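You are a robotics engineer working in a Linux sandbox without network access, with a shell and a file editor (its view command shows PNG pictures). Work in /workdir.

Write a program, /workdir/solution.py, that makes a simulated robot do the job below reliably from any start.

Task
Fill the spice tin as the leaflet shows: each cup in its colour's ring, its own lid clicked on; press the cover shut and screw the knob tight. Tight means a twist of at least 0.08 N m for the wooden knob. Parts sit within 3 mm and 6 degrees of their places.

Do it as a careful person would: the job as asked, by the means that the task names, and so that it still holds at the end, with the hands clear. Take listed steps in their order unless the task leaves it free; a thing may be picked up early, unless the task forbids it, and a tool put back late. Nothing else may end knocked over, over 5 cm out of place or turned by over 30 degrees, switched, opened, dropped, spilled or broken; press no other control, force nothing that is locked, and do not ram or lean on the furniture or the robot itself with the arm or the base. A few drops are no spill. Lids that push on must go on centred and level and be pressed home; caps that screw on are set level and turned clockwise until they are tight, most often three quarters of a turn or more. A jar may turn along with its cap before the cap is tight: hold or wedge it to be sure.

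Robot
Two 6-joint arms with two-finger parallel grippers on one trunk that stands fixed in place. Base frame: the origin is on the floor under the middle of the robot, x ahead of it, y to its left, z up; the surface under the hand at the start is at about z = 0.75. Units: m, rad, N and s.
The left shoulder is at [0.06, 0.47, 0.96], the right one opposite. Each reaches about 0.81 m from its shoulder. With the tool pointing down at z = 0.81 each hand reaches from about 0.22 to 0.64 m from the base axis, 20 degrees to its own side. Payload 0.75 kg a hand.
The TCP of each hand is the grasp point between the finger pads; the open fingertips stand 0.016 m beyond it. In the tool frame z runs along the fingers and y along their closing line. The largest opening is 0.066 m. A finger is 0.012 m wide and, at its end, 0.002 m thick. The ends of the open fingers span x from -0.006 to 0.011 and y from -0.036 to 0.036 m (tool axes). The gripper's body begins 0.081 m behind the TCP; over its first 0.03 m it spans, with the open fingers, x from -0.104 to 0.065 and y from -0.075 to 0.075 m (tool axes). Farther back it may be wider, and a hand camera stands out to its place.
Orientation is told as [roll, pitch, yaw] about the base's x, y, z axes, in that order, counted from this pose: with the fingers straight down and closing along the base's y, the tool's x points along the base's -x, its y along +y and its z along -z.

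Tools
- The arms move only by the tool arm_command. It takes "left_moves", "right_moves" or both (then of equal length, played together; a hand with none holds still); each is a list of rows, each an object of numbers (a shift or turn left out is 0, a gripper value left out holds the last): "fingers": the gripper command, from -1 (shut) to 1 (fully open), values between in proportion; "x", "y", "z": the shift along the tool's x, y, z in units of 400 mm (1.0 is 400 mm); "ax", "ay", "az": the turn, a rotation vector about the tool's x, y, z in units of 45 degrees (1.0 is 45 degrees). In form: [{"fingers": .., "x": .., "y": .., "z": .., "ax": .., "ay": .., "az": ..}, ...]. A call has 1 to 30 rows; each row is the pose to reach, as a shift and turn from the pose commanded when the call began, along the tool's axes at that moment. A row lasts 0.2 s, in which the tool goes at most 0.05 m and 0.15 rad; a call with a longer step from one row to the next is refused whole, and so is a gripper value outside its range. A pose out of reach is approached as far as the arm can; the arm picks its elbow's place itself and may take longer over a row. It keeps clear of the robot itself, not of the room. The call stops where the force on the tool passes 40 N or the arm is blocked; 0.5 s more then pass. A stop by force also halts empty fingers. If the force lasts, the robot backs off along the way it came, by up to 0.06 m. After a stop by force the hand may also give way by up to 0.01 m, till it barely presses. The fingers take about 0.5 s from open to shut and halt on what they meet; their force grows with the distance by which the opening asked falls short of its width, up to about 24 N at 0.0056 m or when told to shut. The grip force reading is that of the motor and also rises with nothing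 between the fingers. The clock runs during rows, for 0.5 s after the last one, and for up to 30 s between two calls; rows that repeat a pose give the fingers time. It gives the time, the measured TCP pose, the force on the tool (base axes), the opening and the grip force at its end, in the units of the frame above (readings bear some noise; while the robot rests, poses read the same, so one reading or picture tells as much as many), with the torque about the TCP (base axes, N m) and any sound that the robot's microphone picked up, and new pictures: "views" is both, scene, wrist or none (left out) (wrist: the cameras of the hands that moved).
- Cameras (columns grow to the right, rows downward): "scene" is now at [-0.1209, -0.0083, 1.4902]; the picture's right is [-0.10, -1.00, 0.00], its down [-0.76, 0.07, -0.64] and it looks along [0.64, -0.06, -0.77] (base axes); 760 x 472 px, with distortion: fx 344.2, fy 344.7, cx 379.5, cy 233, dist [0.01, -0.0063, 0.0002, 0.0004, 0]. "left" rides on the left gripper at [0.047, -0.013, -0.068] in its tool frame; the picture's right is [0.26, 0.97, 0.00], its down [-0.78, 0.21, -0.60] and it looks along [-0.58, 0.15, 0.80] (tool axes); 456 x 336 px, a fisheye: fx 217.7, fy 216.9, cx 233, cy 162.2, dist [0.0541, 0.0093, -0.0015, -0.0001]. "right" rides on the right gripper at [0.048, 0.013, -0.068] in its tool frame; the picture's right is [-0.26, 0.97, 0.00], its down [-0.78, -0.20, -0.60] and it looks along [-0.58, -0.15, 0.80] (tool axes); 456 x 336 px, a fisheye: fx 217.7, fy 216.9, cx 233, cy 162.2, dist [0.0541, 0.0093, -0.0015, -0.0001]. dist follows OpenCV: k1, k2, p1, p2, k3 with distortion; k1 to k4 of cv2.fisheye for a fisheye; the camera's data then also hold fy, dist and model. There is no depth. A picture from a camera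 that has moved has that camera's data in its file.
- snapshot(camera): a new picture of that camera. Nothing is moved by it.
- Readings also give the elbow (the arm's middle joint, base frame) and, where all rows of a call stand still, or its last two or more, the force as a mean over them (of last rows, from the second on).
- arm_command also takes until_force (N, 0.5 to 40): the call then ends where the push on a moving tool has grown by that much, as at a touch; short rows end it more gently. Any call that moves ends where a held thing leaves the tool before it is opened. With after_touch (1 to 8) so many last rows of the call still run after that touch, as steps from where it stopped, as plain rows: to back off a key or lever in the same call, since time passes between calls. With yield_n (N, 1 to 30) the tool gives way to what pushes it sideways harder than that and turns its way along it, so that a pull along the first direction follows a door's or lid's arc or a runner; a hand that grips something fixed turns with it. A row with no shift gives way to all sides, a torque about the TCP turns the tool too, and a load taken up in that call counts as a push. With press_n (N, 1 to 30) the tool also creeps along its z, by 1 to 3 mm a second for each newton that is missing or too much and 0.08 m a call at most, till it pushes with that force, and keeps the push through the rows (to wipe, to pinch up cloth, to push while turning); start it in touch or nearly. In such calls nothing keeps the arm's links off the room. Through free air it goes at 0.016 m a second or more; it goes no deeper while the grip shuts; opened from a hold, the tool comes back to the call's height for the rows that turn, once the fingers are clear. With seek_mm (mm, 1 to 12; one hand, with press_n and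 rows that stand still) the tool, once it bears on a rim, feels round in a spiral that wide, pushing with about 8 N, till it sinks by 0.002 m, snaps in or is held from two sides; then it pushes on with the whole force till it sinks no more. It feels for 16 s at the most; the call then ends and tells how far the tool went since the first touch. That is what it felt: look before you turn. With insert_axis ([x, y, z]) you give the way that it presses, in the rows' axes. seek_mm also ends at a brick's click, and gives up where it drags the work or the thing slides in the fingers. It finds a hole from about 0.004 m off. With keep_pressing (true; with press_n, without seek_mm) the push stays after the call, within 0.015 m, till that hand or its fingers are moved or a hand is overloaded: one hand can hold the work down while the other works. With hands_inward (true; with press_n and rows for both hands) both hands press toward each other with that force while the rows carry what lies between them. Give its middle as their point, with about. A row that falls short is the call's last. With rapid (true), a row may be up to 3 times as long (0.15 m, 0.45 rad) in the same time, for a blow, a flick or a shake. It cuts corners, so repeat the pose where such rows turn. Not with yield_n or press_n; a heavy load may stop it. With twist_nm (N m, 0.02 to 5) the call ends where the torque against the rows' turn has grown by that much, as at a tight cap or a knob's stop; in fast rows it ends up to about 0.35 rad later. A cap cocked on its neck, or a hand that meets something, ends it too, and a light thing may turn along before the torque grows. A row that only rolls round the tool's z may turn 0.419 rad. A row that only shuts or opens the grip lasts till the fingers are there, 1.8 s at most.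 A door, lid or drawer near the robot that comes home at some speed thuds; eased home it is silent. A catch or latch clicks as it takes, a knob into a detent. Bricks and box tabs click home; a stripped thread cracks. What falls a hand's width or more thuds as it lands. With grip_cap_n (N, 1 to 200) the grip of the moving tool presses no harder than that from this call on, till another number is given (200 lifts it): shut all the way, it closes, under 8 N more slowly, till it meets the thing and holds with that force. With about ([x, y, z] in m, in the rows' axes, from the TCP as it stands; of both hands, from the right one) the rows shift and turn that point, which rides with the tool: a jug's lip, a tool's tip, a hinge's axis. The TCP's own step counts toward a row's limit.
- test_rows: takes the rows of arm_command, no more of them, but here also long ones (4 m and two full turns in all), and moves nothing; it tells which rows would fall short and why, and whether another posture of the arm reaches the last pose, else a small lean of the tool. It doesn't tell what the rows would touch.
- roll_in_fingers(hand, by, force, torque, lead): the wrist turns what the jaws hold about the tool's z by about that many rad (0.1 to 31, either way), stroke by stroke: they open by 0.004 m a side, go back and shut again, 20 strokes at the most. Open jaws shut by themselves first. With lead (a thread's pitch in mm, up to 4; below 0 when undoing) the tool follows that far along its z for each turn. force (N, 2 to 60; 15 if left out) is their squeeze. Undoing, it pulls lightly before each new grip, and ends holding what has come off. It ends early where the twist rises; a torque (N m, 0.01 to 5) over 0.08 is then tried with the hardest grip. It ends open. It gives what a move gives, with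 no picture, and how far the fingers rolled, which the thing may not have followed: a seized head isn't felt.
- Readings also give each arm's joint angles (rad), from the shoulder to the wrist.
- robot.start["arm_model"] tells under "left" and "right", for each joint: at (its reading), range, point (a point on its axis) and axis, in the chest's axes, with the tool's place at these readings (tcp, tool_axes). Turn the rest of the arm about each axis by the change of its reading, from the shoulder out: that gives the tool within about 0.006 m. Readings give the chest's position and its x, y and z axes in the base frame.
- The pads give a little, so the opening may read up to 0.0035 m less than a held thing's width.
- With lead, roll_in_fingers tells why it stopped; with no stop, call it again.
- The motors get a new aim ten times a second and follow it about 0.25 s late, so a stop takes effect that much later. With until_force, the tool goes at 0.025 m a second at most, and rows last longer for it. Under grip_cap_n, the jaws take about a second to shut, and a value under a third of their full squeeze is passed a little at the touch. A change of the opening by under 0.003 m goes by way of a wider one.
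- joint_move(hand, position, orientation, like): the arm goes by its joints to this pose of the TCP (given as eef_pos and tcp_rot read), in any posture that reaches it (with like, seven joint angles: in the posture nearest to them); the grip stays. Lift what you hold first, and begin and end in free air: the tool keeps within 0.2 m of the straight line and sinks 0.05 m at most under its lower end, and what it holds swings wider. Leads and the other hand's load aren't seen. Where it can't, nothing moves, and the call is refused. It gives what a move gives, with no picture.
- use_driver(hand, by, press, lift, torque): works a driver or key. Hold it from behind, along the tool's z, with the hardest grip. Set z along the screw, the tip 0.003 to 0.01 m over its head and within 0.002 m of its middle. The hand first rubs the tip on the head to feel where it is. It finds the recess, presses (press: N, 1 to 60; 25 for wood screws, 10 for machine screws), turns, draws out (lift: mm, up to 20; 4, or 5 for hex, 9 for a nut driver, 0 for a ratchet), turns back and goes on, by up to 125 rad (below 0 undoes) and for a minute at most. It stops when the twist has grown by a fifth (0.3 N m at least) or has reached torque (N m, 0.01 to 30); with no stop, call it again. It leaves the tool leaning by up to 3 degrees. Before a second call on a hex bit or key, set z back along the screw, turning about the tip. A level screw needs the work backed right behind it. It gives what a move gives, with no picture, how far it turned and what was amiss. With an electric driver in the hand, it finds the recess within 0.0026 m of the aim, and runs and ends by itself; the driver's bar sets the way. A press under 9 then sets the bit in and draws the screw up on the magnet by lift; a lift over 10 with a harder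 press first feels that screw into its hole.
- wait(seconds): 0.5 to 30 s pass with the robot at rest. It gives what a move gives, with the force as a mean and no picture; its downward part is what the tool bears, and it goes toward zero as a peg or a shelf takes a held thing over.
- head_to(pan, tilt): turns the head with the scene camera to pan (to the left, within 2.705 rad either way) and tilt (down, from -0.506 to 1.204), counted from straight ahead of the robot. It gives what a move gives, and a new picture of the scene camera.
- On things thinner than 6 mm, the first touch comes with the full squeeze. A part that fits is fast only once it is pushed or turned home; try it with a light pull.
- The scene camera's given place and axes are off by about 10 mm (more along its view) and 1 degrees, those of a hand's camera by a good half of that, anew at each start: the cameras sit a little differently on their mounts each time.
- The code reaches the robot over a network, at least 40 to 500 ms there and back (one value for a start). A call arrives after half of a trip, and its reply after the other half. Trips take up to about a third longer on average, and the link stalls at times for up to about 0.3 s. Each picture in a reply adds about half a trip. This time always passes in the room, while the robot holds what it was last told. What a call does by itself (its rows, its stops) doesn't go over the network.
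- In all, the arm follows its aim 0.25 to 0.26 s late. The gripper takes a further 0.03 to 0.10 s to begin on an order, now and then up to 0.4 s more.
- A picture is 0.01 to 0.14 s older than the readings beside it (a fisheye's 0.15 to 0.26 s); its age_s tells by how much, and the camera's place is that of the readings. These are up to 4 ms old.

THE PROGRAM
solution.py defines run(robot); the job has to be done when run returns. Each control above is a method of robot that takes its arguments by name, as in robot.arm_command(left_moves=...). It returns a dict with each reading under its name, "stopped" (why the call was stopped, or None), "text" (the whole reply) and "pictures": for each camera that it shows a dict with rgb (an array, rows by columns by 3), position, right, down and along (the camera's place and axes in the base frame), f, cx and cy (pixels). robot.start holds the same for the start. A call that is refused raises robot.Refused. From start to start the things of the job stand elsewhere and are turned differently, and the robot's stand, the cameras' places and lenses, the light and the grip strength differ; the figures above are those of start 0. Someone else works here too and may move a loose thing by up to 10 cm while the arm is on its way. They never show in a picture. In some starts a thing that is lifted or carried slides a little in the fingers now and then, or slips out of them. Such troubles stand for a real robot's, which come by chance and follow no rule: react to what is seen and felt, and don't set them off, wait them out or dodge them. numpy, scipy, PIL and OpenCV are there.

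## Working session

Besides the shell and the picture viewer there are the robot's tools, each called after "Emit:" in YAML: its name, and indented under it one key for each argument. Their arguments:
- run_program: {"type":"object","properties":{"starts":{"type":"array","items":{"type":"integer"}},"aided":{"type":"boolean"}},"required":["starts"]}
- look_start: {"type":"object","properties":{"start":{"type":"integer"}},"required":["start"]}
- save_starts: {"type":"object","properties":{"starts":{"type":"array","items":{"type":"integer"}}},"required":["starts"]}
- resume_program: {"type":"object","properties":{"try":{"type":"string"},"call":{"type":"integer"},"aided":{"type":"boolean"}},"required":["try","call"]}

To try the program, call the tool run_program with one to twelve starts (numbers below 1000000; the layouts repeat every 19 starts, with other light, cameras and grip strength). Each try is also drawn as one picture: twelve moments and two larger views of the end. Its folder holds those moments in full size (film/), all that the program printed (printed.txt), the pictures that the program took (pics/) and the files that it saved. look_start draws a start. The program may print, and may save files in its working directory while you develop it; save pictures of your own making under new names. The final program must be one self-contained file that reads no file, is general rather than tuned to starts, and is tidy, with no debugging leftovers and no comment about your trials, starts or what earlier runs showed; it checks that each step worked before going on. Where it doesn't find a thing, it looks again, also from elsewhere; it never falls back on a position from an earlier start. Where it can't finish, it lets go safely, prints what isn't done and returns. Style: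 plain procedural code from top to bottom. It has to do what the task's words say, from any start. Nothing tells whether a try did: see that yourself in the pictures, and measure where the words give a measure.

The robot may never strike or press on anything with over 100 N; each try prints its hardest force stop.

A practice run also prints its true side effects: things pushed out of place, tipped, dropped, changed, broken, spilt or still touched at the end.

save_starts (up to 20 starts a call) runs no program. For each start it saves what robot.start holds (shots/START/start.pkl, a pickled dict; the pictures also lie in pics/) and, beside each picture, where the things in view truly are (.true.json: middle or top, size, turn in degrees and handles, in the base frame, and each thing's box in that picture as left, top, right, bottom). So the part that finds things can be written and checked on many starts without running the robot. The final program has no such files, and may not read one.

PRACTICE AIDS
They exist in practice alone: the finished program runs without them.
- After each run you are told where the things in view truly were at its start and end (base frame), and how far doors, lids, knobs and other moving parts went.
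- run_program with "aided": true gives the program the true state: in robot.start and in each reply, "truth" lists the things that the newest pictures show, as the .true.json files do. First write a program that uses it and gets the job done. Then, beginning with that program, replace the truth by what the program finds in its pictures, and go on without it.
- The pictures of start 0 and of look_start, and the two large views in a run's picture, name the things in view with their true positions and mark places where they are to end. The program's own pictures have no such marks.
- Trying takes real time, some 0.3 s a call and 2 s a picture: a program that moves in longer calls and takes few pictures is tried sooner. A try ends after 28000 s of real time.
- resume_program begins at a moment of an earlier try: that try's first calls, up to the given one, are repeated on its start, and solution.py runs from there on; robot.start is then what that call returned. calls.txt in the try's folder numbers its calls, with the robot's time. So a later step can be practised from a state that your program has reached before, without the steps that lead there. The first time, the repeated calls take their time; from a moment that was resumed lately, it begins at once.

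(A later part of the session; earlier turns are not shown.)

```bash
cd /workdir; cat src/30_motion.py src/35_plan.py src/36_grips.py
```

```text
# ---------------------------------------------------------------- moving the arms

def wrist_of(hand, tool):
    return tool[..., :3, 3] - HAND_LENGTH * tool[..., :3, 2] - SHOULDER[hand]


def band_and_sag(q):
    """Each joint's dead band, and how far the arm's weight pulls it from its motor's aim."""
    reach = (about('y', q[1]) @ UPPER_ARM)[0] + FOREARM * np.sin(q[1] + q[2]) - 0.45
    lean = (about('y', q[1] + q[2]) @ about('z', q[3]) @ about('y', q[4]))[0, 2]
    return (np.array([4.2, 11.7 + 22 * reach, 6.7, 1.9, 1.2, 5.3]) / 1000,
            np.array([0, 16 + 55 * reach + 5 * lean, 7.5, 0, 1.2 + 8 * lean, 0]) / 1000)


def row_between(start, end):
    step = change_between(np.eye(4), np.linalg.inv(start) @ end) / ([0.4] * 3 + [np.pi / 4] * 3)
    return dict(zip(('x', 'y', 'z', 'ax', 'ay', 'az'), step.tolist()))


def listen(reply):
    """Keep track of whether the last thing pressed on has snapped and not popped off again."""
    heard = str(reply.get('heard'))
    if 'snap' in heard or 'pop' in heard:
        state['snapped'] = heard.rfind('snap') > heard.rfind('pop')
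    return reply


def command(hand, rows, **options):
    try:
        reading = state['reading'] = listen(state['robot'].arm_command(**{hand + '_moves': rows}, **options))
    except state['robot'].Refused as refusal:
        raise Setback(f'a move was refused: {refusal}')
    part = state['holding'].get(hand)
    if part and ('left the tool' in str(reading['stopped']) or reading[hand + '_finger_gap'] < 0.5 * GRIP[part[1]][1] - 0.002):
        doubt(state['holding'].pop(hand), tool_pose(hand) @ state['held'])
        raise Setback('it slipped out of the fingers')
    return reading


def give(hand, q):
    """How far each motor's aim must lead its joint for the fingers to push straight down with one newton."""
    return -slopes(lambda q: forward(hand, q) @ pose(PAD), q)[2] / STIFFNESS


def follow(hand, path, gap=None, push=0.0, **options):
    """Take the tool through these poses, pushing down at the end with so many newtons.

    Each motor's aim leads its joint by the dead band, in the way that it goes."""
    first = q = read_joints(hand)
    slack = state['slack'][hand]
    aim = q - band_and_sag(q)[1] + slack
    aims, turn_per_row = [forward(hand, aim)], 0.43 if options.get('rapid') else 0.143
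    for i, tool in enumerate(path):
        goal = inverse(hand, tool) - offsets(hand)[:6]
        band, sag = band_and_sag(goal)
        lead = push * min(1, (i + 1) / min(len(path), 5)) * give(hand, goal) if push else 0
        slack = np.clip(slack + 25 * (goal - q) + lead, -0.85 * band, 0.85 * band)
        q, aim = goal, goal - sag + slack + lead
        last, step = aims[-1], change_between(aims[-1], forward(hand, aim))
        count = int(max(np.linalg.norm(step[:3]) / 0.047, np.linalg.norm(step[3:]) / turn_per_row)) + 1
        aims += [nudge(last, step * (k + 1) / count) for k in range(count)]
    aims.append(aims[-1])
    for i in range(0, len(aims) - 1, 30):
        rows = [row_between(aims[i], end) for end in aims[i + 1:i + 31]]
        if gap is not None:
            rows[0]['fingers'] = 2 * gap / OPEN - 1
        if command(hand, rows, **options)['stopped']:
            state['slack'][hand] = np.zeros(6)
            return False
    q = read_joints(hand)
    band, sag = band_and_sag(q)
    left = aim + sag - q
    dragged = (np.abs(slack) > 0.84 * band) & ((q - first) * np.sign(slack) > 0.0008) & (len(aims) < 7)
    state['slack'][hand] = left if push else np.where(dragged, np.sign(slack) * band, np.clip(left, -band, band))
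    return True


def line(start, end, step=0.02):
    change = change_between(start, end)
    count = int(max(np.linalg.norm(change[:3]) / step, np.linalg.norm(change[3:]) / 0.12)) + 1
    return [nudge(start, change * (i + 1) / count) for i in range(count)]


def glide(hand, goal, step=0.02, **options):
    return follow(hand, line(tool_pose(hand), goal, step), **options)


def settle(hand, goal, point=FINGERTIP, within=0.0005):
    """Correct until this point of the tool is where it lies in the goal pose."""
    for _ in range(4):
        miss = carried(tool_pose(hand), point) - carried(goal, point)
        if np.linalg.norm(miss * [1, 1, 0.5]) < within or not glide(hand, goal):
            break


def work_fingers(hand, gap, **options):
    command(hand, [{'fingers': 2 * gap / OPEN - 1}, {}], **options)
    return state['reading'][hand + '_finger_gap']


def arch(hand, start, goal, held=None, bulge=0.03, draw_in=0.0):
    """A way between two poses: the wrist goes over a flat arch and turns within its range, a held thing stays level."""
    q0, q1, w0, w1 = inverse(hand, start), inverse(hand, goal), wrist_of(hand, start), wrist_of(hand, goal)
    count = int(max((np.linalg.norm(w1 - w0) + 2 * draw_in) / 0.025, np.abs(q1 - q0).max() / 0.09)) + 3
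    path = []
    for t in np.arange(1, count) / count:
        t = (t + t * t * (3 - 2 * t)) / 2
        wrist = w0 + t * (w1 - w0) + bulge * np.sin(np.pi * t) * UP
        radius = min(np.hypot(*wrist[:2]) - draw_in * np.sin(np.pi * t), np.sqrt(REACH ** 2 - wrist[2] ** 2))
        wrist[:2] = radius * unit(wrist[:2])
        q = np.r_[inverse(hand, pose(SHOULDER[hand] + wrist + HAND_LENGTH * UP))[:3], (q0 + t * (q1 - q0))[3:]]
        axes = forward(hand, q)[:3, :3]
        if held is not None:
            axes = levelled(pose(axes=axes) @ held)[:3, :3] @ held[:3, :3].T
        path.append(pose(SHOULDER[hand] + wrist + HAND_LENGTH * axes[:, 2], axes))
    return path + [goal]


def park_pose(hand):
    return pose(SHOULDER[hand] + [0.26, 0, 0.04], FINGERS_DOWN)


# ---------------------------------------------------------------- planning

def finger_points(gap):
    fingers = finger_slices(gap, 24)
    return np.concatenate([fingers, (fingers + np.roll(fingers, 1, 2)) / 2], 2).reshape(-1, 3)


def hand_points(gap):
    """Points under the gripper's body, then on the fingers, in the tool frame."""
    return np.vstack([grid(*reach, step=0.0125) + middle for middle, reach in HAND_BODY] + [finger_points(gap)])


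def clearance(points, things, may_dip=0):
    """The least distance from these points to the tin, the leaflet, the platform and these things.

    The last may_dip points may reach into the tin."""
    local, on_mat = (carried(np.linalg.inv(frame), points) for frame in (tin_pose(), mat_pose()))
    outside = np.hypot(*local[:, :2].T) - TIN_OUTER
    outside[len(points) - may_dip:] = np.maximum(outside, TIN_INNER - TIN_OUTER - outside)[len(points) - may_dip:]
    gaps = [np.maximum(outside, local[:, 2] - RIM_Z).min(), leaflet_distance(on_mat).min() - 0.003,
            2 * (on_mat[:, 2] - ground(on_mat)).min(),
            np.maximum(points[:, 0] - PLATFORM_EDGE, points[:, 2] - PLATFORM_TOP).min() - 0.002]
    low = points[local[:, 2] < 0.11]
    for (_, kind), frame in things.items() if len(low) else ():
        x, y, z = ((low - frame[:3, 3]) @ frame[:3, :3]).T
        ends = np.maximum(z - SIZE[kind][1], -z if tilt_of(frame) > 0.6 else -1)
        gaps.append(np.maximum(np.hypot(x, y) - SIZE[kind][0], ends).min())
        if kind == 'cover':
            gaps.append(np.maximum(np.hypot(x, y) - 0.013, z - 0.032).min())
    return min(gaps)


def strain(hand, tool, reach=REACH):
    """0 for an easy posture, growing toward the arm's limits, and infinite beyond them."""
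    stretch = np.linalg.norm(wrist_of(hand, tool))
    if not 0.2 < stretch < reach:
        return np.inf
    q = inverse(hand, tool)
    if abs(q[3]) > 1.35 or not 0.3 < q[4] < 2.05 or abs(q[5]) > 2.85:
        return np.inf
    return (np.interp(stretch, [0.57, 0.585, 0.6], [0, 0.18, 0.9]) + max(0, 0.7 - q[4])
            + max(0, abs(q[5]) - 2.2) * 0.3 + abs(q[5]) * 0.02)


def viewpoint(hand, target, yaw, distance):
    """A free pose from which the hand's camera sees the target between the fingers, looking about toward yaw."""
    mount, best = mount_pose(hand)[:3, 3], (np.inf, None)
    for turned in (0, -0.25, 0.25, -0.5, 0.5, -0.8, 0.8):
        for lean in (0, 0.15, 0.3, 0.45):
            for farther in (0, 0.04, 0.08):
                axes = tool_axes(yaw + turned, lean)
                tool = pose(target - axes @ (mount + (distance + farther) * unit([0, 0, 0.035] - mount)), axes)
                cost = abs(turned) + 0.8 * lean + 5 * farther + strain(hand, tool)
                if cost < best[0] and tool[2, 3] > tin_pose()[2, 3] + min(0.1, distance - 0.11) and \
                        clearance(carried(tool, hand_points(OPEN)), known_things()) > 0.025:
                    best = (cost, tool)
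    return best[1]


def bearing_from(hand, place):
    return np.arctan2(*(place - SHOULDER[hand])[1::-1])


def travel(hand, goal, **options):
    """Go to a pose over the first arch that is free."""
    part, start, best = state['holding'].get(hand), tool_pose(hand), (-np.inf, None)
    points, things, level = hand_points(OPEN)[::3], known_things(part), None
    if part:
        points = np.vstack([points, body_points(part[1], state['held'])])
        level = state['held'] if max(tilt_of(tool @ state['held']) for tool in (start, goal)) < 0.5 else None
    for bulge, draw_in in ((0.02, 0), (0.05, 0.05), (0.06, 0.12), (0.08, 0.2)):
        path = arch(hand, start, goal, level, bulge, draw_in)
        room = [clearance(carried(tool, points), things) for tool in path]
        best = max(best, (min(room), path), key=lambda option: option[0])
        if min(room) > min(0.02, room[0] - 0.002, room[-1] - 0.002):
            break
    if not follow(hand, best[1], **options):
        raise Setback(f"the {hand} arm {state['reading']['stopped']}")


def park(hand):
    if np.linalg.norm(change_between(tool_pose(hand), park_pose(hand))) > 0.1:
        travel(hand, park_pose(hand))


def other_hand(hand):
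    return HANDS[1 - HANDS.index(hand)]


def seat_in_tin(part):
    colour, kind = part
    x, y = ring_centre(colour)[:2] if kind in ('cup', 'lid') else SMALL_HOLE.get(kind, (0, 0))
    return pose([x, y, SEAT_Z[kind]], about('z', -np.pi / 2 if kind == 'spoon' else 0))


def seat_of(part):
    """Where the part belongs now; a lid goes on its cup as that stands."""
    seat = seat_in_tin(part)
    if part[1] == 'lid':
        seat[:2, 3] = state['placed'][part[0], 'cup'][:2, 3]
    return tin_pose() @ seat


def grip_pose(kind, yaw, lean):
    """The tool's pose in the frame of the part that it holds."""
    axes = tool_axes(yaw, lean)
    return pose(GRIP[kind][0] * UP - axes @ PAD, axes)


def carry_height(kind, frame):
    """How far a part at this pose must rise to pass over the tin."""
    return max(0.02, tin_pose()[2, 3] + RIM_Z + 0.012 - body_points(kind, frame)[:, 2].min())


def things_round(part, frame):
    """What a hand must mind that holds the part at this pose."""
    return {other: at for other, at in known_things(part).items()
            if np.linalg.norm((at - frame)[:2, 3]) < 0.15 + SIZE[other[1]][0]
            and not (other in state['placed'] and other == (part[0], 'cup'))}


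def posture_cost(hand, kind, frame, tool, rise):
    """How awkward this pose of the tool is, at the part and when lifted, and how badly its camera sees the part's foot."""
    lean, camera = np.arccos(min(1, -tool[2, 2])), carried(tool, state['mount'][hand][:3, 3])
    cost = max(strain(hand, tool), strain(hand, raised(tool, rise))) + 0.75 * lean + 2 * max(0, tool[2, 0])
    if cost < np.inf and off_centre(frame[:3, 3]) < TIN_INNER:
        foot = frame[:3, 3] + ENTRY[kind] * UP + SIZE[kind][0] * unit((camera - frame[:3, 3]) * [1, 1, 0])
        cost += 0.5 * behind_tin_wall(foot[None], camera, tin_pose())[0] if kind != 'cover' else 0
        if kind == 'knob':
            turning = [strain(hand, turned_about(frame, tool, -angle)) for angle in (1.2, 2.4, 3.6)]
            cost += 2 * lean + max(turning[:2]) + min(turning[2], 1)
    return cost


def turned_about(frame, tool, angle):
    """The tool's pose turned about the upright line through the frame's origin."""
    return pose(frame[:3, 3]) @ pose(axes=about('z', angle)) @ pose(-frame[:3, 3]) @ tool


def cramp_cost(points, things):
    return np.interp(clearance(points, things, len(finger_points(0))), [-0.002, 0.002, 0.006, 0.015], [8, 1, 0.2, 0], np.inf)


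def hold_cost(hand, part, frame, tool, spare):
    points = carried(tool, hand_points(min(OPEN, GRIP[part[1]][1] + spare)))
    return posture_cost(hand, part[1], frame, tool, carry_height(part[1], frame)) + cramp_cost(points, things_round(part, frame))


def holds(part, frame, spare):
    """The cheapest way to hold the part at this pose, as cost and yaw, for each grip that a hand can keep on the way.

    Such a grip is a hand, a lean toward the part's axis and, for the spoon, the side that faces the camera."""
    kind, things, result = part[1], things_round(part, frame), {}
    points, rise = hand_points(min(OPEN, GRIP[kind][1] + spare)), carry_height(kind, frame)
    yaws = np.radians(np.arange(-180, 180, 180 if part == SPOON else 7.5))
    spins = np.array([pose(axes=about('z', yaw)) for yaw in yaws])
    for lean in np.arange(-31, 32) / 10:
        tools = frame @ spins @ grip_pose(kind, 0, lean)
        fit = (tools[:, 2, 2] < -0.52) & (tools[:, 2, 0] < 0.72) & (np.abs(tools[:, 2, 1]) < 0.35)
        for hand in HANDS:
            within = np.flatnonzero(fit & (np.linalg.norm(wrist_of(hand, tools), axis=1) < REACH))
            for cost, i in sorted((posture_cost(hand, kind, frame, tools[i], rise), i) for i in within):
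                key = hand, lean, i if part == SPOON else 0
                least = result.get(key, (np.inf,))[0]
                if cost < least and (cost := cost + cramp_cost(carried(tools[i], points), things)) < least:
                    result[key] = (cost, yaws[i])
    return result


def free_places(part, count):
    """Places on the mat with room for the part, those first that both hands reach best."""
    radius = max(SIZE[part[1]][0], SIZE[part[1]][1] / 2)
    local = grid(0.14, 0.38, 0, step=0.01) + [-0.01, 0, MAT_Z]
    places = carried(mat_pose(), local)
    room = np.min([off_centre(places) - TIN_OUTER - 0.005, leaflet_distance(local),
                   places[:, 0] - PLATFORM_EDGE - 0.02]
                  + [np.hypot(*(places - at[:3, 3])[:, :2].T) - SIZE[other[1]][0]
                     for other, at in known_things(part).items()], axis=0) - radius
    far = np.max([np.linalg.norm(places - SHOULDER[hand], axis=1) for hand in HANDS], axis=0) - np.minimum(room, 0.04)
    chosen = []
    for i in np.argsort(far):
        if room[i] > 0.015 and len(chosen) < count and all(np.linalg.norm(places[i] - other) > 0.055 for other in chosen):
            chosen.append(places[i])
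    return chosen


def stopovers(part, start):
    """Poses in which the part can be left for the other hand or for another grip."""
    turns = [about('z', yaw) for yaw in np.radians(np.arange(0, 360, 30 if part == SPOON else 360))]
    if tilt_of(start) > 0.6:
        turns += [about('z', yaw) @ about('y', np.pi / 2) for yaw in np.radians(np.arange(0, 360, 60))]
    if tilt_of(start) > 2.4:
        turns.append(about('y', np.pi))
    return [resting(part[1], place, axes) for place in free_places(part, 8) for axes in turns]


def cheapest_leg(taking, leaving):
    return min(((taking[key][0] + leaving[key][0], key) for key in taking if key in leaving), default=(np.inf, None))


def plan_leg(part):
    """The first leg of the part's cheapest route to its seat, straight or by way of stopovers."""
    start, seat = where(part), seat_of(part)
    taking, goals, leaving, to_go = holds(part, start, 0.014), [seat], [holds(part, seat, 0.006)], [0]
    take_costs = {key: cost for key, (cost, _) in taking.items()}
    taking = {key: (cost + 0.4 * state['failed'].count(key[:2]), yaw) for key, (cost, yaw) in taking.items()}
    if cheapest_leg(taking, leaving[0])[0] > 3.5:
        goals += stopovers(part, start)
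        leaving += [holds(part, goal, 0.014) for goal in goals[1:]]
        legs = np.array([[cheapest_leg(one, other)[0] for other in leaving] for one in leaving])
        to_go = np.r_[0, np.full(len(goals) - 1, np.inf)]
        for _ in range(3):
            to_go = np.minimum(to_go, 1.5 + (legs + to_go).min(1))
    cost, best = min((cheapest_leg(taking, one)[0] + to_go[i], i) for i, one in enumerate(leaving))
    if cost == np.inf:
        raise Setback('no hand can reach it')
    key = cheapest_leg(taking, leaving[best])[1]
    return dict(hand=key[0], lean=key[1], take_cost=take_costs[key], take_yaw=taking[key][1],
                leave_yaw=leaving[best][key][1], stopover=goals[best] if best else None)
```

```bash
cd /workdir; cat src/40_survey.py src/50_handle.py src/55_search.py
```

```text
# ---------------------------------------------------------------- looking round

def picture_from(camera):
    return listen(state['robot'].snapshot(camera=camera))['pictures'][camera]


def look(hand):
    q = read_joints(hand)
    view = make_view(picture_from(hand), camera_pose(hand, q), hand, q, state['reading'][hand + '_finger_gap'])
    return dict(view, white=state['white'].get(hand))


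def look_at(hand, target, yaw, distance):
    tool = viewpoint(hand, target, yaw, distance)
    if tool is None:
        return None
    park(other_hand(hand))
    travel(hand, tool, gap=OPEN)
    return look(hand)


def scene_view():
    view = make_view(picture_from('scene'), mat_pose() @ state['scene'])
    return dict(view, white=mat_colour(view))


def find_tin():
    """Find the tin in the scene camera's picture, turning the head if need be, and tie that camera to it."""
    for turn_head in (None, (0.0, 0.9), (0.3, 0.8), (-0.3, 0.8)):
        if turn_head:
            state['reading'] = state['robot'].head_to(pan=turn_head[0], tilt=turn_head[1])
        picture = picture_from('scene')
        view = make_view(picture, given_frame(picture))
        tin = search_rings(view, pose([0.45, 0, PLATE_HEIGHT]), 0.35, np.radians(np.arange(-12, 13, 4)))
        seen, _, share, _ = fit_outline(view, rings_outline, tin, np.diag([0.01, 0.01, 0.012, 0.018, 0.018, 0.04]) ** 2,
                                        lambda points, eye: behind_tin_wall(points, eye, tin), reaches=(2, 1.5, 1.5, 1))
        if share > 0.6:
            state['calib'][24:] = *tin[:3, 3], np.arctan2(seen[1, 0], seen[0, 0])
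            state['scene'] = np.linalg.inv(seen) @ view['frame']
            return view
    raise Setback('the tin is not to be seen')


def calibrate(hand):
    """Look at the tin from three sides, and learn from the fingers and from the tin; gives the pictures."""
    views, middle, tied = [], tin_pose()[:3, 3], 0
    for turned, distance in ((0, 0.26), (0.9, 0.24), (-0.9, 0.24), (0.4, 0.3), (-0.4, 0.3)):
        yaw = bearing_from(hand, middle) + turned + 0.25 * np.sin(state['setbacks'])
        if len(views) < 3 and (view := look_at(hand, middle, yaw, distance)):
            views.append(view)
    if views:
        calibrate_on_fingers(views)
    for view in views:
        view['frame'] = camera_pose(hand, view['q'])
        start = search_rings(view, tin_pose(), 0.06 if tied < 2 else 0.02, state['calib'][27] + np.arange(-3, 4) * 0.04)
        tied += calibrate_on_tin(view, start=start)
    if tied < 2:
        raise Setback(f'the {hand} camera does not make out the tin')
    state['white'][hand] = np.median([mat_colour(view) for view in views], axis=0)
    return views


def look_over_table(hand):
    """Pictures of this hand's side of the table, and of the places that the tin and the platform hide."""
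    side, views = 1 if hand == 'left' else -1, []
    for x, y, yaw in ((0.14, 0.03, -1.2), (0.1, 0.33, 0), (-0.1, 0.36, 0.3), (-0.1, 0.15, -0.6)):
        view = look_at(hand, carried(mat_pose(), np.array([x, side * y, MAT_Z])), side * yaw, 0.28)
        if view:
            calibrate_on_tin(view)
            views.append(view)
    return views


def begin(robot):
    joint_and_mount = [0.01, 0.01, 0.01, 0.035, 0.035, 0.04, 0.007, 0.006, 0.01, 0.01, 0.01, 0.01]
    state.update(robot=robot, reading=robot.start, calib=np.r_[np.zeros(24), 0.45, 0, PLATE_HEIGHT, 0],
                 spread=np.diag(2 * joint_and_mount + [0.012, 0.012, 0.0015, 0.02]) ** 2, mat=np.eye(4),
                 slack={hand: np.zeros(6) for hand in HANDS}, white={}, loose={}, unsure={KNOB}, placed={}, holding={},
                 setbacks=0, failed=[], snapped=False, on_stud=False)
    state['mount'] = {hand: np.linalg.inv(tool_pose(hand)) @ given_frame(robot.start['pictures'][hand]) for hand in HANDS}


def survey():
    """Calibrate both arms on the tin, and map the parts on the table."""
    for hand in HANDS:
        follow(hand, arch(hand, tool_pose(hand), park_pose(hand)), gap=OPEN)
    scene, views = find_tin(), []
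    for hand in HANDS[::-1]:
        views += calibrate(hand) + look_over_table(hand)
    for view in views:
        view.update(frame=camera_pose(view['hand'], view['q']), white=state['white'][view['hand']])
    scene['frame'] = mat_pose() @ state['scene']
    scene['white'] = mat_colour(scene)
    state['loose'] = spot_things([scene] + views)
    for part in {PESTLE, SPOON} & set(state['loose']):
        state['loose'][part[1], 'sleeve'] = state['loose'][part]


# ---------------------------------------------------------------- taking and leaving things

def spread_of(place, angles, axes=np.eye(3), lever=np.zeros(3)):
    """A covariance of poses from standard deviations along and about these axes; lever leads from the pivot to the pose."""
    effect = np.block([[axes, np.cross(axes.T, lever).T], [0 * axes, axes]])
    return effect @ np.diag(np.r_[place, angles] ** 2) @ effect.T


def colour_share(view, part, frame, hidden):
    """How much of the part's colour the picture has just inside its outline."""
    rows = visible_outline(view, shape_of(part), frame, hidden)
    if len(rows) < 6:
        return 0.0
    pixels, normals = drawn(view, rows, frame)
    return sample(likeness(view, part), pixels - 2.5 * normals).mean()


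def hiding(part):
    """The test for points of this part that the tin, its ring plate or another thing hides."""
    hidden = hidden_by({other: at for other, at in known_things(part).items()
                        if other != (part[0], 'cup') and other not in state['unsure']})
    return lambda points, eye: hidden(points, eye) | blocked(points, eye, tin_pose(), TIN_INNER, -0.003, -0.002)


def over_tin(kind, frame):
    return off_centre(frame[:3, 3]) < TIN_OUTER + 0.9 * SIZE[kind][0] * (kind == 'cover')


def beyond_edge(frame):
    return beyond_mat(carried(np.linalg.inv(mat_pose()), frame[:3, 3]))


def step_tilt(kind):
    """About how far a part leans that stands across the mat's edge."""
    return min(0.22, 0.006 / SIZE[kind][0])


def grounded(kind, frame):
    """The pose moved up or down till the part rests on the mat or the table: its height, place and lean tell which."""
    if over_tin(kind, frame):
        return frame
    lowest = body_points(kind, frame)[:, 2].min() - mat_pose()[2, 3]
    leans = step_tilt(kind) / 2 < tilt_of(frame) < 0.6
    on_mat = lowest > MAT_Z - 0.0072 + 0.1 * beyond_edge(frame) + 0.007 * leans
    return raised(frame, (MAT_Z if on_mat else TABLE_Z) - lowest)


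def locate(view, part, expected, reach):
    """How surely the picture shows the part within reach of the expected pose, and its pose there.

    A standing part counts as leaning only if that fits clearly better."""
    kind, hidden, like, standing = part[1], hiding(part), likeness(view, part), tilt_of(expected) < 0.6
    shape = shape_of(part, in_sleeve=standing and part[0] == 'brass')
    centre = search_outline(view, shape, [expected], grid(reach, reach, 0, step=0.002), hidden, 1.5, like)
    centre = grounded(kind, levelled(centre) if standing else centre)
    slim, tries = part[0] == 'brass' and not over_tin(kind, centre), [(0, 0.008 if standing else 0.1, np.zeros(3))]
    if standing and not slim:
        uneven = kind == 'cover' or over_tin(kind, centre) or -0.015 < beyond_edge(centre) < SIZE[kind][0] + 0.015
        tries += [(0.1 if uneven else 0.25, step_tilt(kind) / 2, step_tilt(kind) * way) for way in spokes(6)]
    fits = []
    for handicap, slant, tilt in tries:
        leaning = grounded(kind, nudge(centre, np.r_[0, 0, 0, tilt]))
        start = search_outline(view, shape, [leaning], grid(0.009, 0.009, 0, step=0.0015), hidden, 1.2, like)
        prior = spread_of([0.01, 0.01, 0.0007 if slim else 0.003], [slant, slant, 0.02 if standing else 0.1])
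        seen, _, share, count = fit_outline(view, shape, leaning, prior, hidden, start)
        share *= count >= 12 and colour_share(view, part, seen, hidden) > 0.08
        fits.append((share - handicap, share, seen))
    _, share, seen = max(fits, key=lambda fit: fit[0])
    rest, ray = grounded(kind, seen), middle_of(kind, seen) - view['frame'][:3, 3]
    return share, nudge(rest, np.r_[ray[:2] * (rest - seen)[2, 3] / ray[2], 0, 0, 0, 0])


def see_in_hand(view, part, held, settled):
    """The held part's pose as the picture shows it, or None. It counts as slid only if that fits far better."""
    tool = view['frame'] @ np.linalg.inv(mount_pose(view['hand']))
    shape, expected, hidden = shape_of(part, in_hand=True), tool @ held, hiding(part)
    in_hand = tool[:3, :3], expected[:3, 3] - carried(tool, PAD)
    if settled:
        stayed, _, kept, _ = fit_outline(view, shape, expected, spread_of([0.0001] * 3, [0.002] * 3), hidden, reaches=(1.5,))
    else:
        # The part's place comes from a picture taken over it, and is least sure along that line of sight.
        sight_line = unit((middle_of(part[1], expected) - HOVER * UP - view['frame'][:3, 3]) @ tool[:3, :3] * [1, 0, 1])
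        sight_line = tool[:3, :3] @ sight_line
        prior = spread_of([0.001, 0.0005, 0.0007], [0.03, 0.01, 0.02], *in_hand)
        prior[:3, :3] += np.outer(sight_line, sight_line) * 0.003 ** 2
        starts = [nudge(expected, np.r_[along * sight_line, 0, 0, 0]) for along in np.arange(-3, 4) * 0.0015]
        start = search_outline(view, shape, starts, grid(0.0015, 0.001, 0.0005, step=0.0005) @ tool[:3, :3].T, hidden, 1.0)
        stayed, _, kept, _ = fit_outline(view, shape, expected, prior, hidden, start)
    prior = spread_of([0.003, 0.001, 0.003], [0.03, 0.02 if part[0] == 'brass' else 0.1, 0.03], *in_hand)
    for reach, pivots in ((0.006, [0]), (0.014, np.linspace(-0.45, 0.45, 7))):
        frames = [tool @ pose(PAD, about('y', pivot)) @ pose(-PAD) @ held for pivot in pivots]
        start = search_outline(view, shape, frames, grid(reach, 0.001, reach, step=0.001) @ tool[:3, :3].T, hidden, 1.0)
        seen, _, share, count = fit_outline(view, shape, start if len(frames) > 1 else expected, prior, hidden, start)
        if kept > max(0.35, share - 0.2):
            return expected if settled else stayed
        if share > 0.5 and count > 12:
            return seen
    return None


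def see_held(hand, settled=True):
    """Update how the part lies in the hand; gives its pose, tied to the tin where that is in view."""
    part, view = state['holding'][hand], look(hand)
    seen = see_in_hand(view, part, state['held'], settled)
    if seen is None:
        raise Setback('it is not to be made out in the fingers')
    in_camera = np.linalg.inv(view['frame']) @ seen
    if part != COVER:
        tie_view(view, {part: seen})
    state['held'] = mount_pose(hand) @ in_camera
    return view['frame'] @ in_camera


def approach(part):
    """Bring a hand over the part and see exactly where that is, planning anew till the grip suits. Gives the plan."""
    for _ in range(4):
        leg = plan_leg(part)
        hand, grip, expected = leg['hand'], grip_pose(part[1], leg['take_yaw'], leg['lean']), where(part)
        park(other_hand(hand))
        travel(hand, raised(expected @ grip, HOVER), gap=OPEN)
        share, seen = locate(look(hand), part, expected, 0.02)
        if share < SEEN:
            break
        state['loose'][part] = seen
        if np.linalg.norm((seen - expected)[:3, 3]) < 0.012 and hold_cost(hand, part, seen, seen @ grip, 0.014) < leg['take_cost'] + 0.8:
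            return leg
    doubt(part, where(part))
    state['failed'].append((hand, leg['lean']))
    raise Setback('it is not where it was')


def grasp(hand, part, yaw, lean):
    """Go down from over the part, shut the fingers on it and check that they hold it."""
    frame, width = where(part), GRIP[part[1]][1]
    tool = frame @ grip_pose(part[1], yaw, lean)
    if glide(hand, raised(tool, 0.025), gap=min(OPEN, width + 0.014)) and glide(hand, tool, 0.01):
        settle(hand, tool, within=0.0015)
    held = np.linalg.inv(tool_pose(hand)) @ frame
    arrived = np.linalg.norm(carried(held, GRIP[part[1]][0] * UP) - PAD) < 0.004
    if not arrived or not max(0.0008, width - 0.005) < work_fingers(hand, 0) < width + 0.0025:
        doubt(part, frame)
        state['failed'].append((hand, lean))
        raise Setback('the fingers did not get hold of it')
    state['held'] = pose(held[:3, 3] * [1, 0, 1], swing(held[:3, 2], unit(held[:3, 2] * [1, 0, 1])) @ held[:3, :3])
    state['holding'][hand] = part


def take(part, leg):
    hand, frame = leg['hand'], where(part)
    grasp(hand, part, leg['take_yaw'], leg['lean'])
    del state['loose'][part]
    glide(hand, raised(tool_pose(hand), carry_height(part[1], frame)))
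    see_held(hand, settled=False)


def let_go(hand, spare):
    """Ease off, open the fingers by so much and lift the hand clear. Gives the pose at which the part was left."""
    glide(hand, tool_pose(hand))
    part, frame = state['holding'].pop(hand), tool_pose(hand) @ state['held']
    work_fingers(hand, min(OPEN, GRIP[part[1]][1] + spare))
    glide(hand, raised(tool_pose(hand), HOVER))
    return frame


def bring(hand, goal, yaw, lean):
    """Carry the held part over the goal, with about this grip."""
    kind = state['holding'][hand][1]
    frame = aligned(goal @ grip_pose(kind, yaw, lean) @ state['held'], goal)
    travel(hand, raised(frame, carry_height(kind, goal)) @ np.linalg.inv(state['held']))


def sight(hand, goal_of):
    """Look at the held part; gives the tool's pose that puts it at its goal."""
    seen = see_held(hand)
    return aligned(seen, goal_of(state['holding'][hand])) @ np.linalg.inv(seen) @ tool_pose(hand)


def miss_of(hand, target):
    """How far the held part's foot is from where it would be with the tool at the target."""
    return ((tool_pose(hand) - target) @ state['held'])[:3, 3]


def set_down(hand, goal, target):
    """Lower the held part from over the goal till it stands there, which it does with the tool at the target, and leave it."""
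    part = state['holding'][hand]
    glide(hand, raised(target, 0.008))
    for _ in range(3):
        if miss_of(hand, target)[2] > 0.0008:
            glide(hand, raised(target, -0.0005), 0.003, push=0.7)
    left_at = let_go(hand, 0.014)
    state['loose'][part] = aligned(left_at, pose([*left_at[:2, 3], goal[2, 3]], goal[:3, :3]))


# ---------------------------------------------------------------- searching for a part

def distance_from(place, places):
    return np.linalg.norm((places - place)[..., :2], axis=-1)


def guesses(views, part, near, reach):
    """Poses in which the pictures may show the part within reach of a place, the likeliest first."""
    kind, (places, free) = part[1], table_places()
    others = {other: at for other, at in state['loose'].items()
              if other not in state['unsure'] and other[0] != part[0] and other[1] != 'sleeve'}
    inside, wanted = off_centre(places) < TIN_INNER - 0.005, distance_from(near, places) < reach
    places[inside, 2] = tin_pose()[2, 3] + LANDING_Z[kind]
    regions = ((wanted & free & beside_tin(places, kind) & apart_from(places, part, others), True), (wanted & inside, False))
    regions = [(region, [without(view, others, tin) for view in views]) for region, tin in regions if region.any()]
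    found = []
    for axes in attitudes(kind):
        scores = sum((joint_scores(masked, part, axes, places, region) for region, masked in regions), 0.0 * free)
        for _ in range(3):
            place = best_place(scores, places)
            found.append((scores.max() + 0.03 * (axes[2, 2] > 0.9), resting(kind, place, axes)))
            scores[distance_from(place, places) < 0.02 + SIZE[kind][0]] = 0
    return [frame for score, frame in sorted(found, key=lambda guess: -guess[0]) if score > 0.08]


def close_views(place):
    """Pictures of a place from three sides."""
    views = []
    for hand in sorted(HANDS, key=lambda hand: distance_from(place, SHOULDER[hand])):
        for turned in (0, 0.9, -0.9):
            if len(views) < 3 and (view := look_at(hand, place, bearing_from(hand, place) + turned, 0.19)):
                tie_view(view)
                views.append(view)
    return views


def examine(part, place):
    """Look closely whether the part lies about this place, and note how. Gives the pictures.

    A part of the same colour that is mapped there may have been mistaken for it."""
    for other, at in list(state['loose'].items()):
        if other[0] == part[0] and distance_from(place, at[:3, 3]) < 0.015:
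            doubt(other, at)
    views, best, seat = close_views(place), (0, None), seat_of(part)
    for guess in guesses(views, part, place, 0.04)[:5] + [seat] * int(distance_from(place, seat[:3, 3]) < 0.04):
        fits = sorted((locate(view, part, guess, 0.006) for view in views), key=lambda fit: -fit[0])
        if (sureness := sum(share for share, _ in fits[:2]) / 2) > best[0]:
            best = (sureness, fits[0][1])
    if best[0] >= SEEN:
        state['loose'][part] = best[1]
        state['unsure'].discard(part)
    return views


def look_everywhere():
    for hand in HANDS:
        park(hand)
    views, middle = [scene_view()], tin_pose()[:3, 3]
    for hand in HANDS:
        if view := look_at(hand, middle, bearing_from(hand, middle), 0.24):
            tie_view(view)
            views.append(view)
        views += look_over_table(hand)
    return views


def follow_up(part, frames, count):
    """Examine so many different places of these guesses, till the part is found."""
    while frames and count and part in state['unsure']:
        place = middle_of(part[1], frames[0])
        examine(part, place)
        frames, count = [at for at in frames if distance_from(place, middle_of(part[1], at)) > 0.035], count - 1


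def find(part):
    """Look for the part where it was, then round there, then everywhere."""
    state['unsure'].add(part)
    if part in state['loose']:
        last = middle_of(part[1], state['loose'].pop(part))
        views = examine(part, last)
        if part in state['unsure']:
            follow_up(part, guesses(views, part, last, 0.14), 2)
    if part in state['unsure']:
        follow_up(part, guesses(look_everywhere(), part, tin_pose()[:3, 3], 1.0), 4)
    if part in state['unsure']:
        raise Setback('it is not to be found')
```

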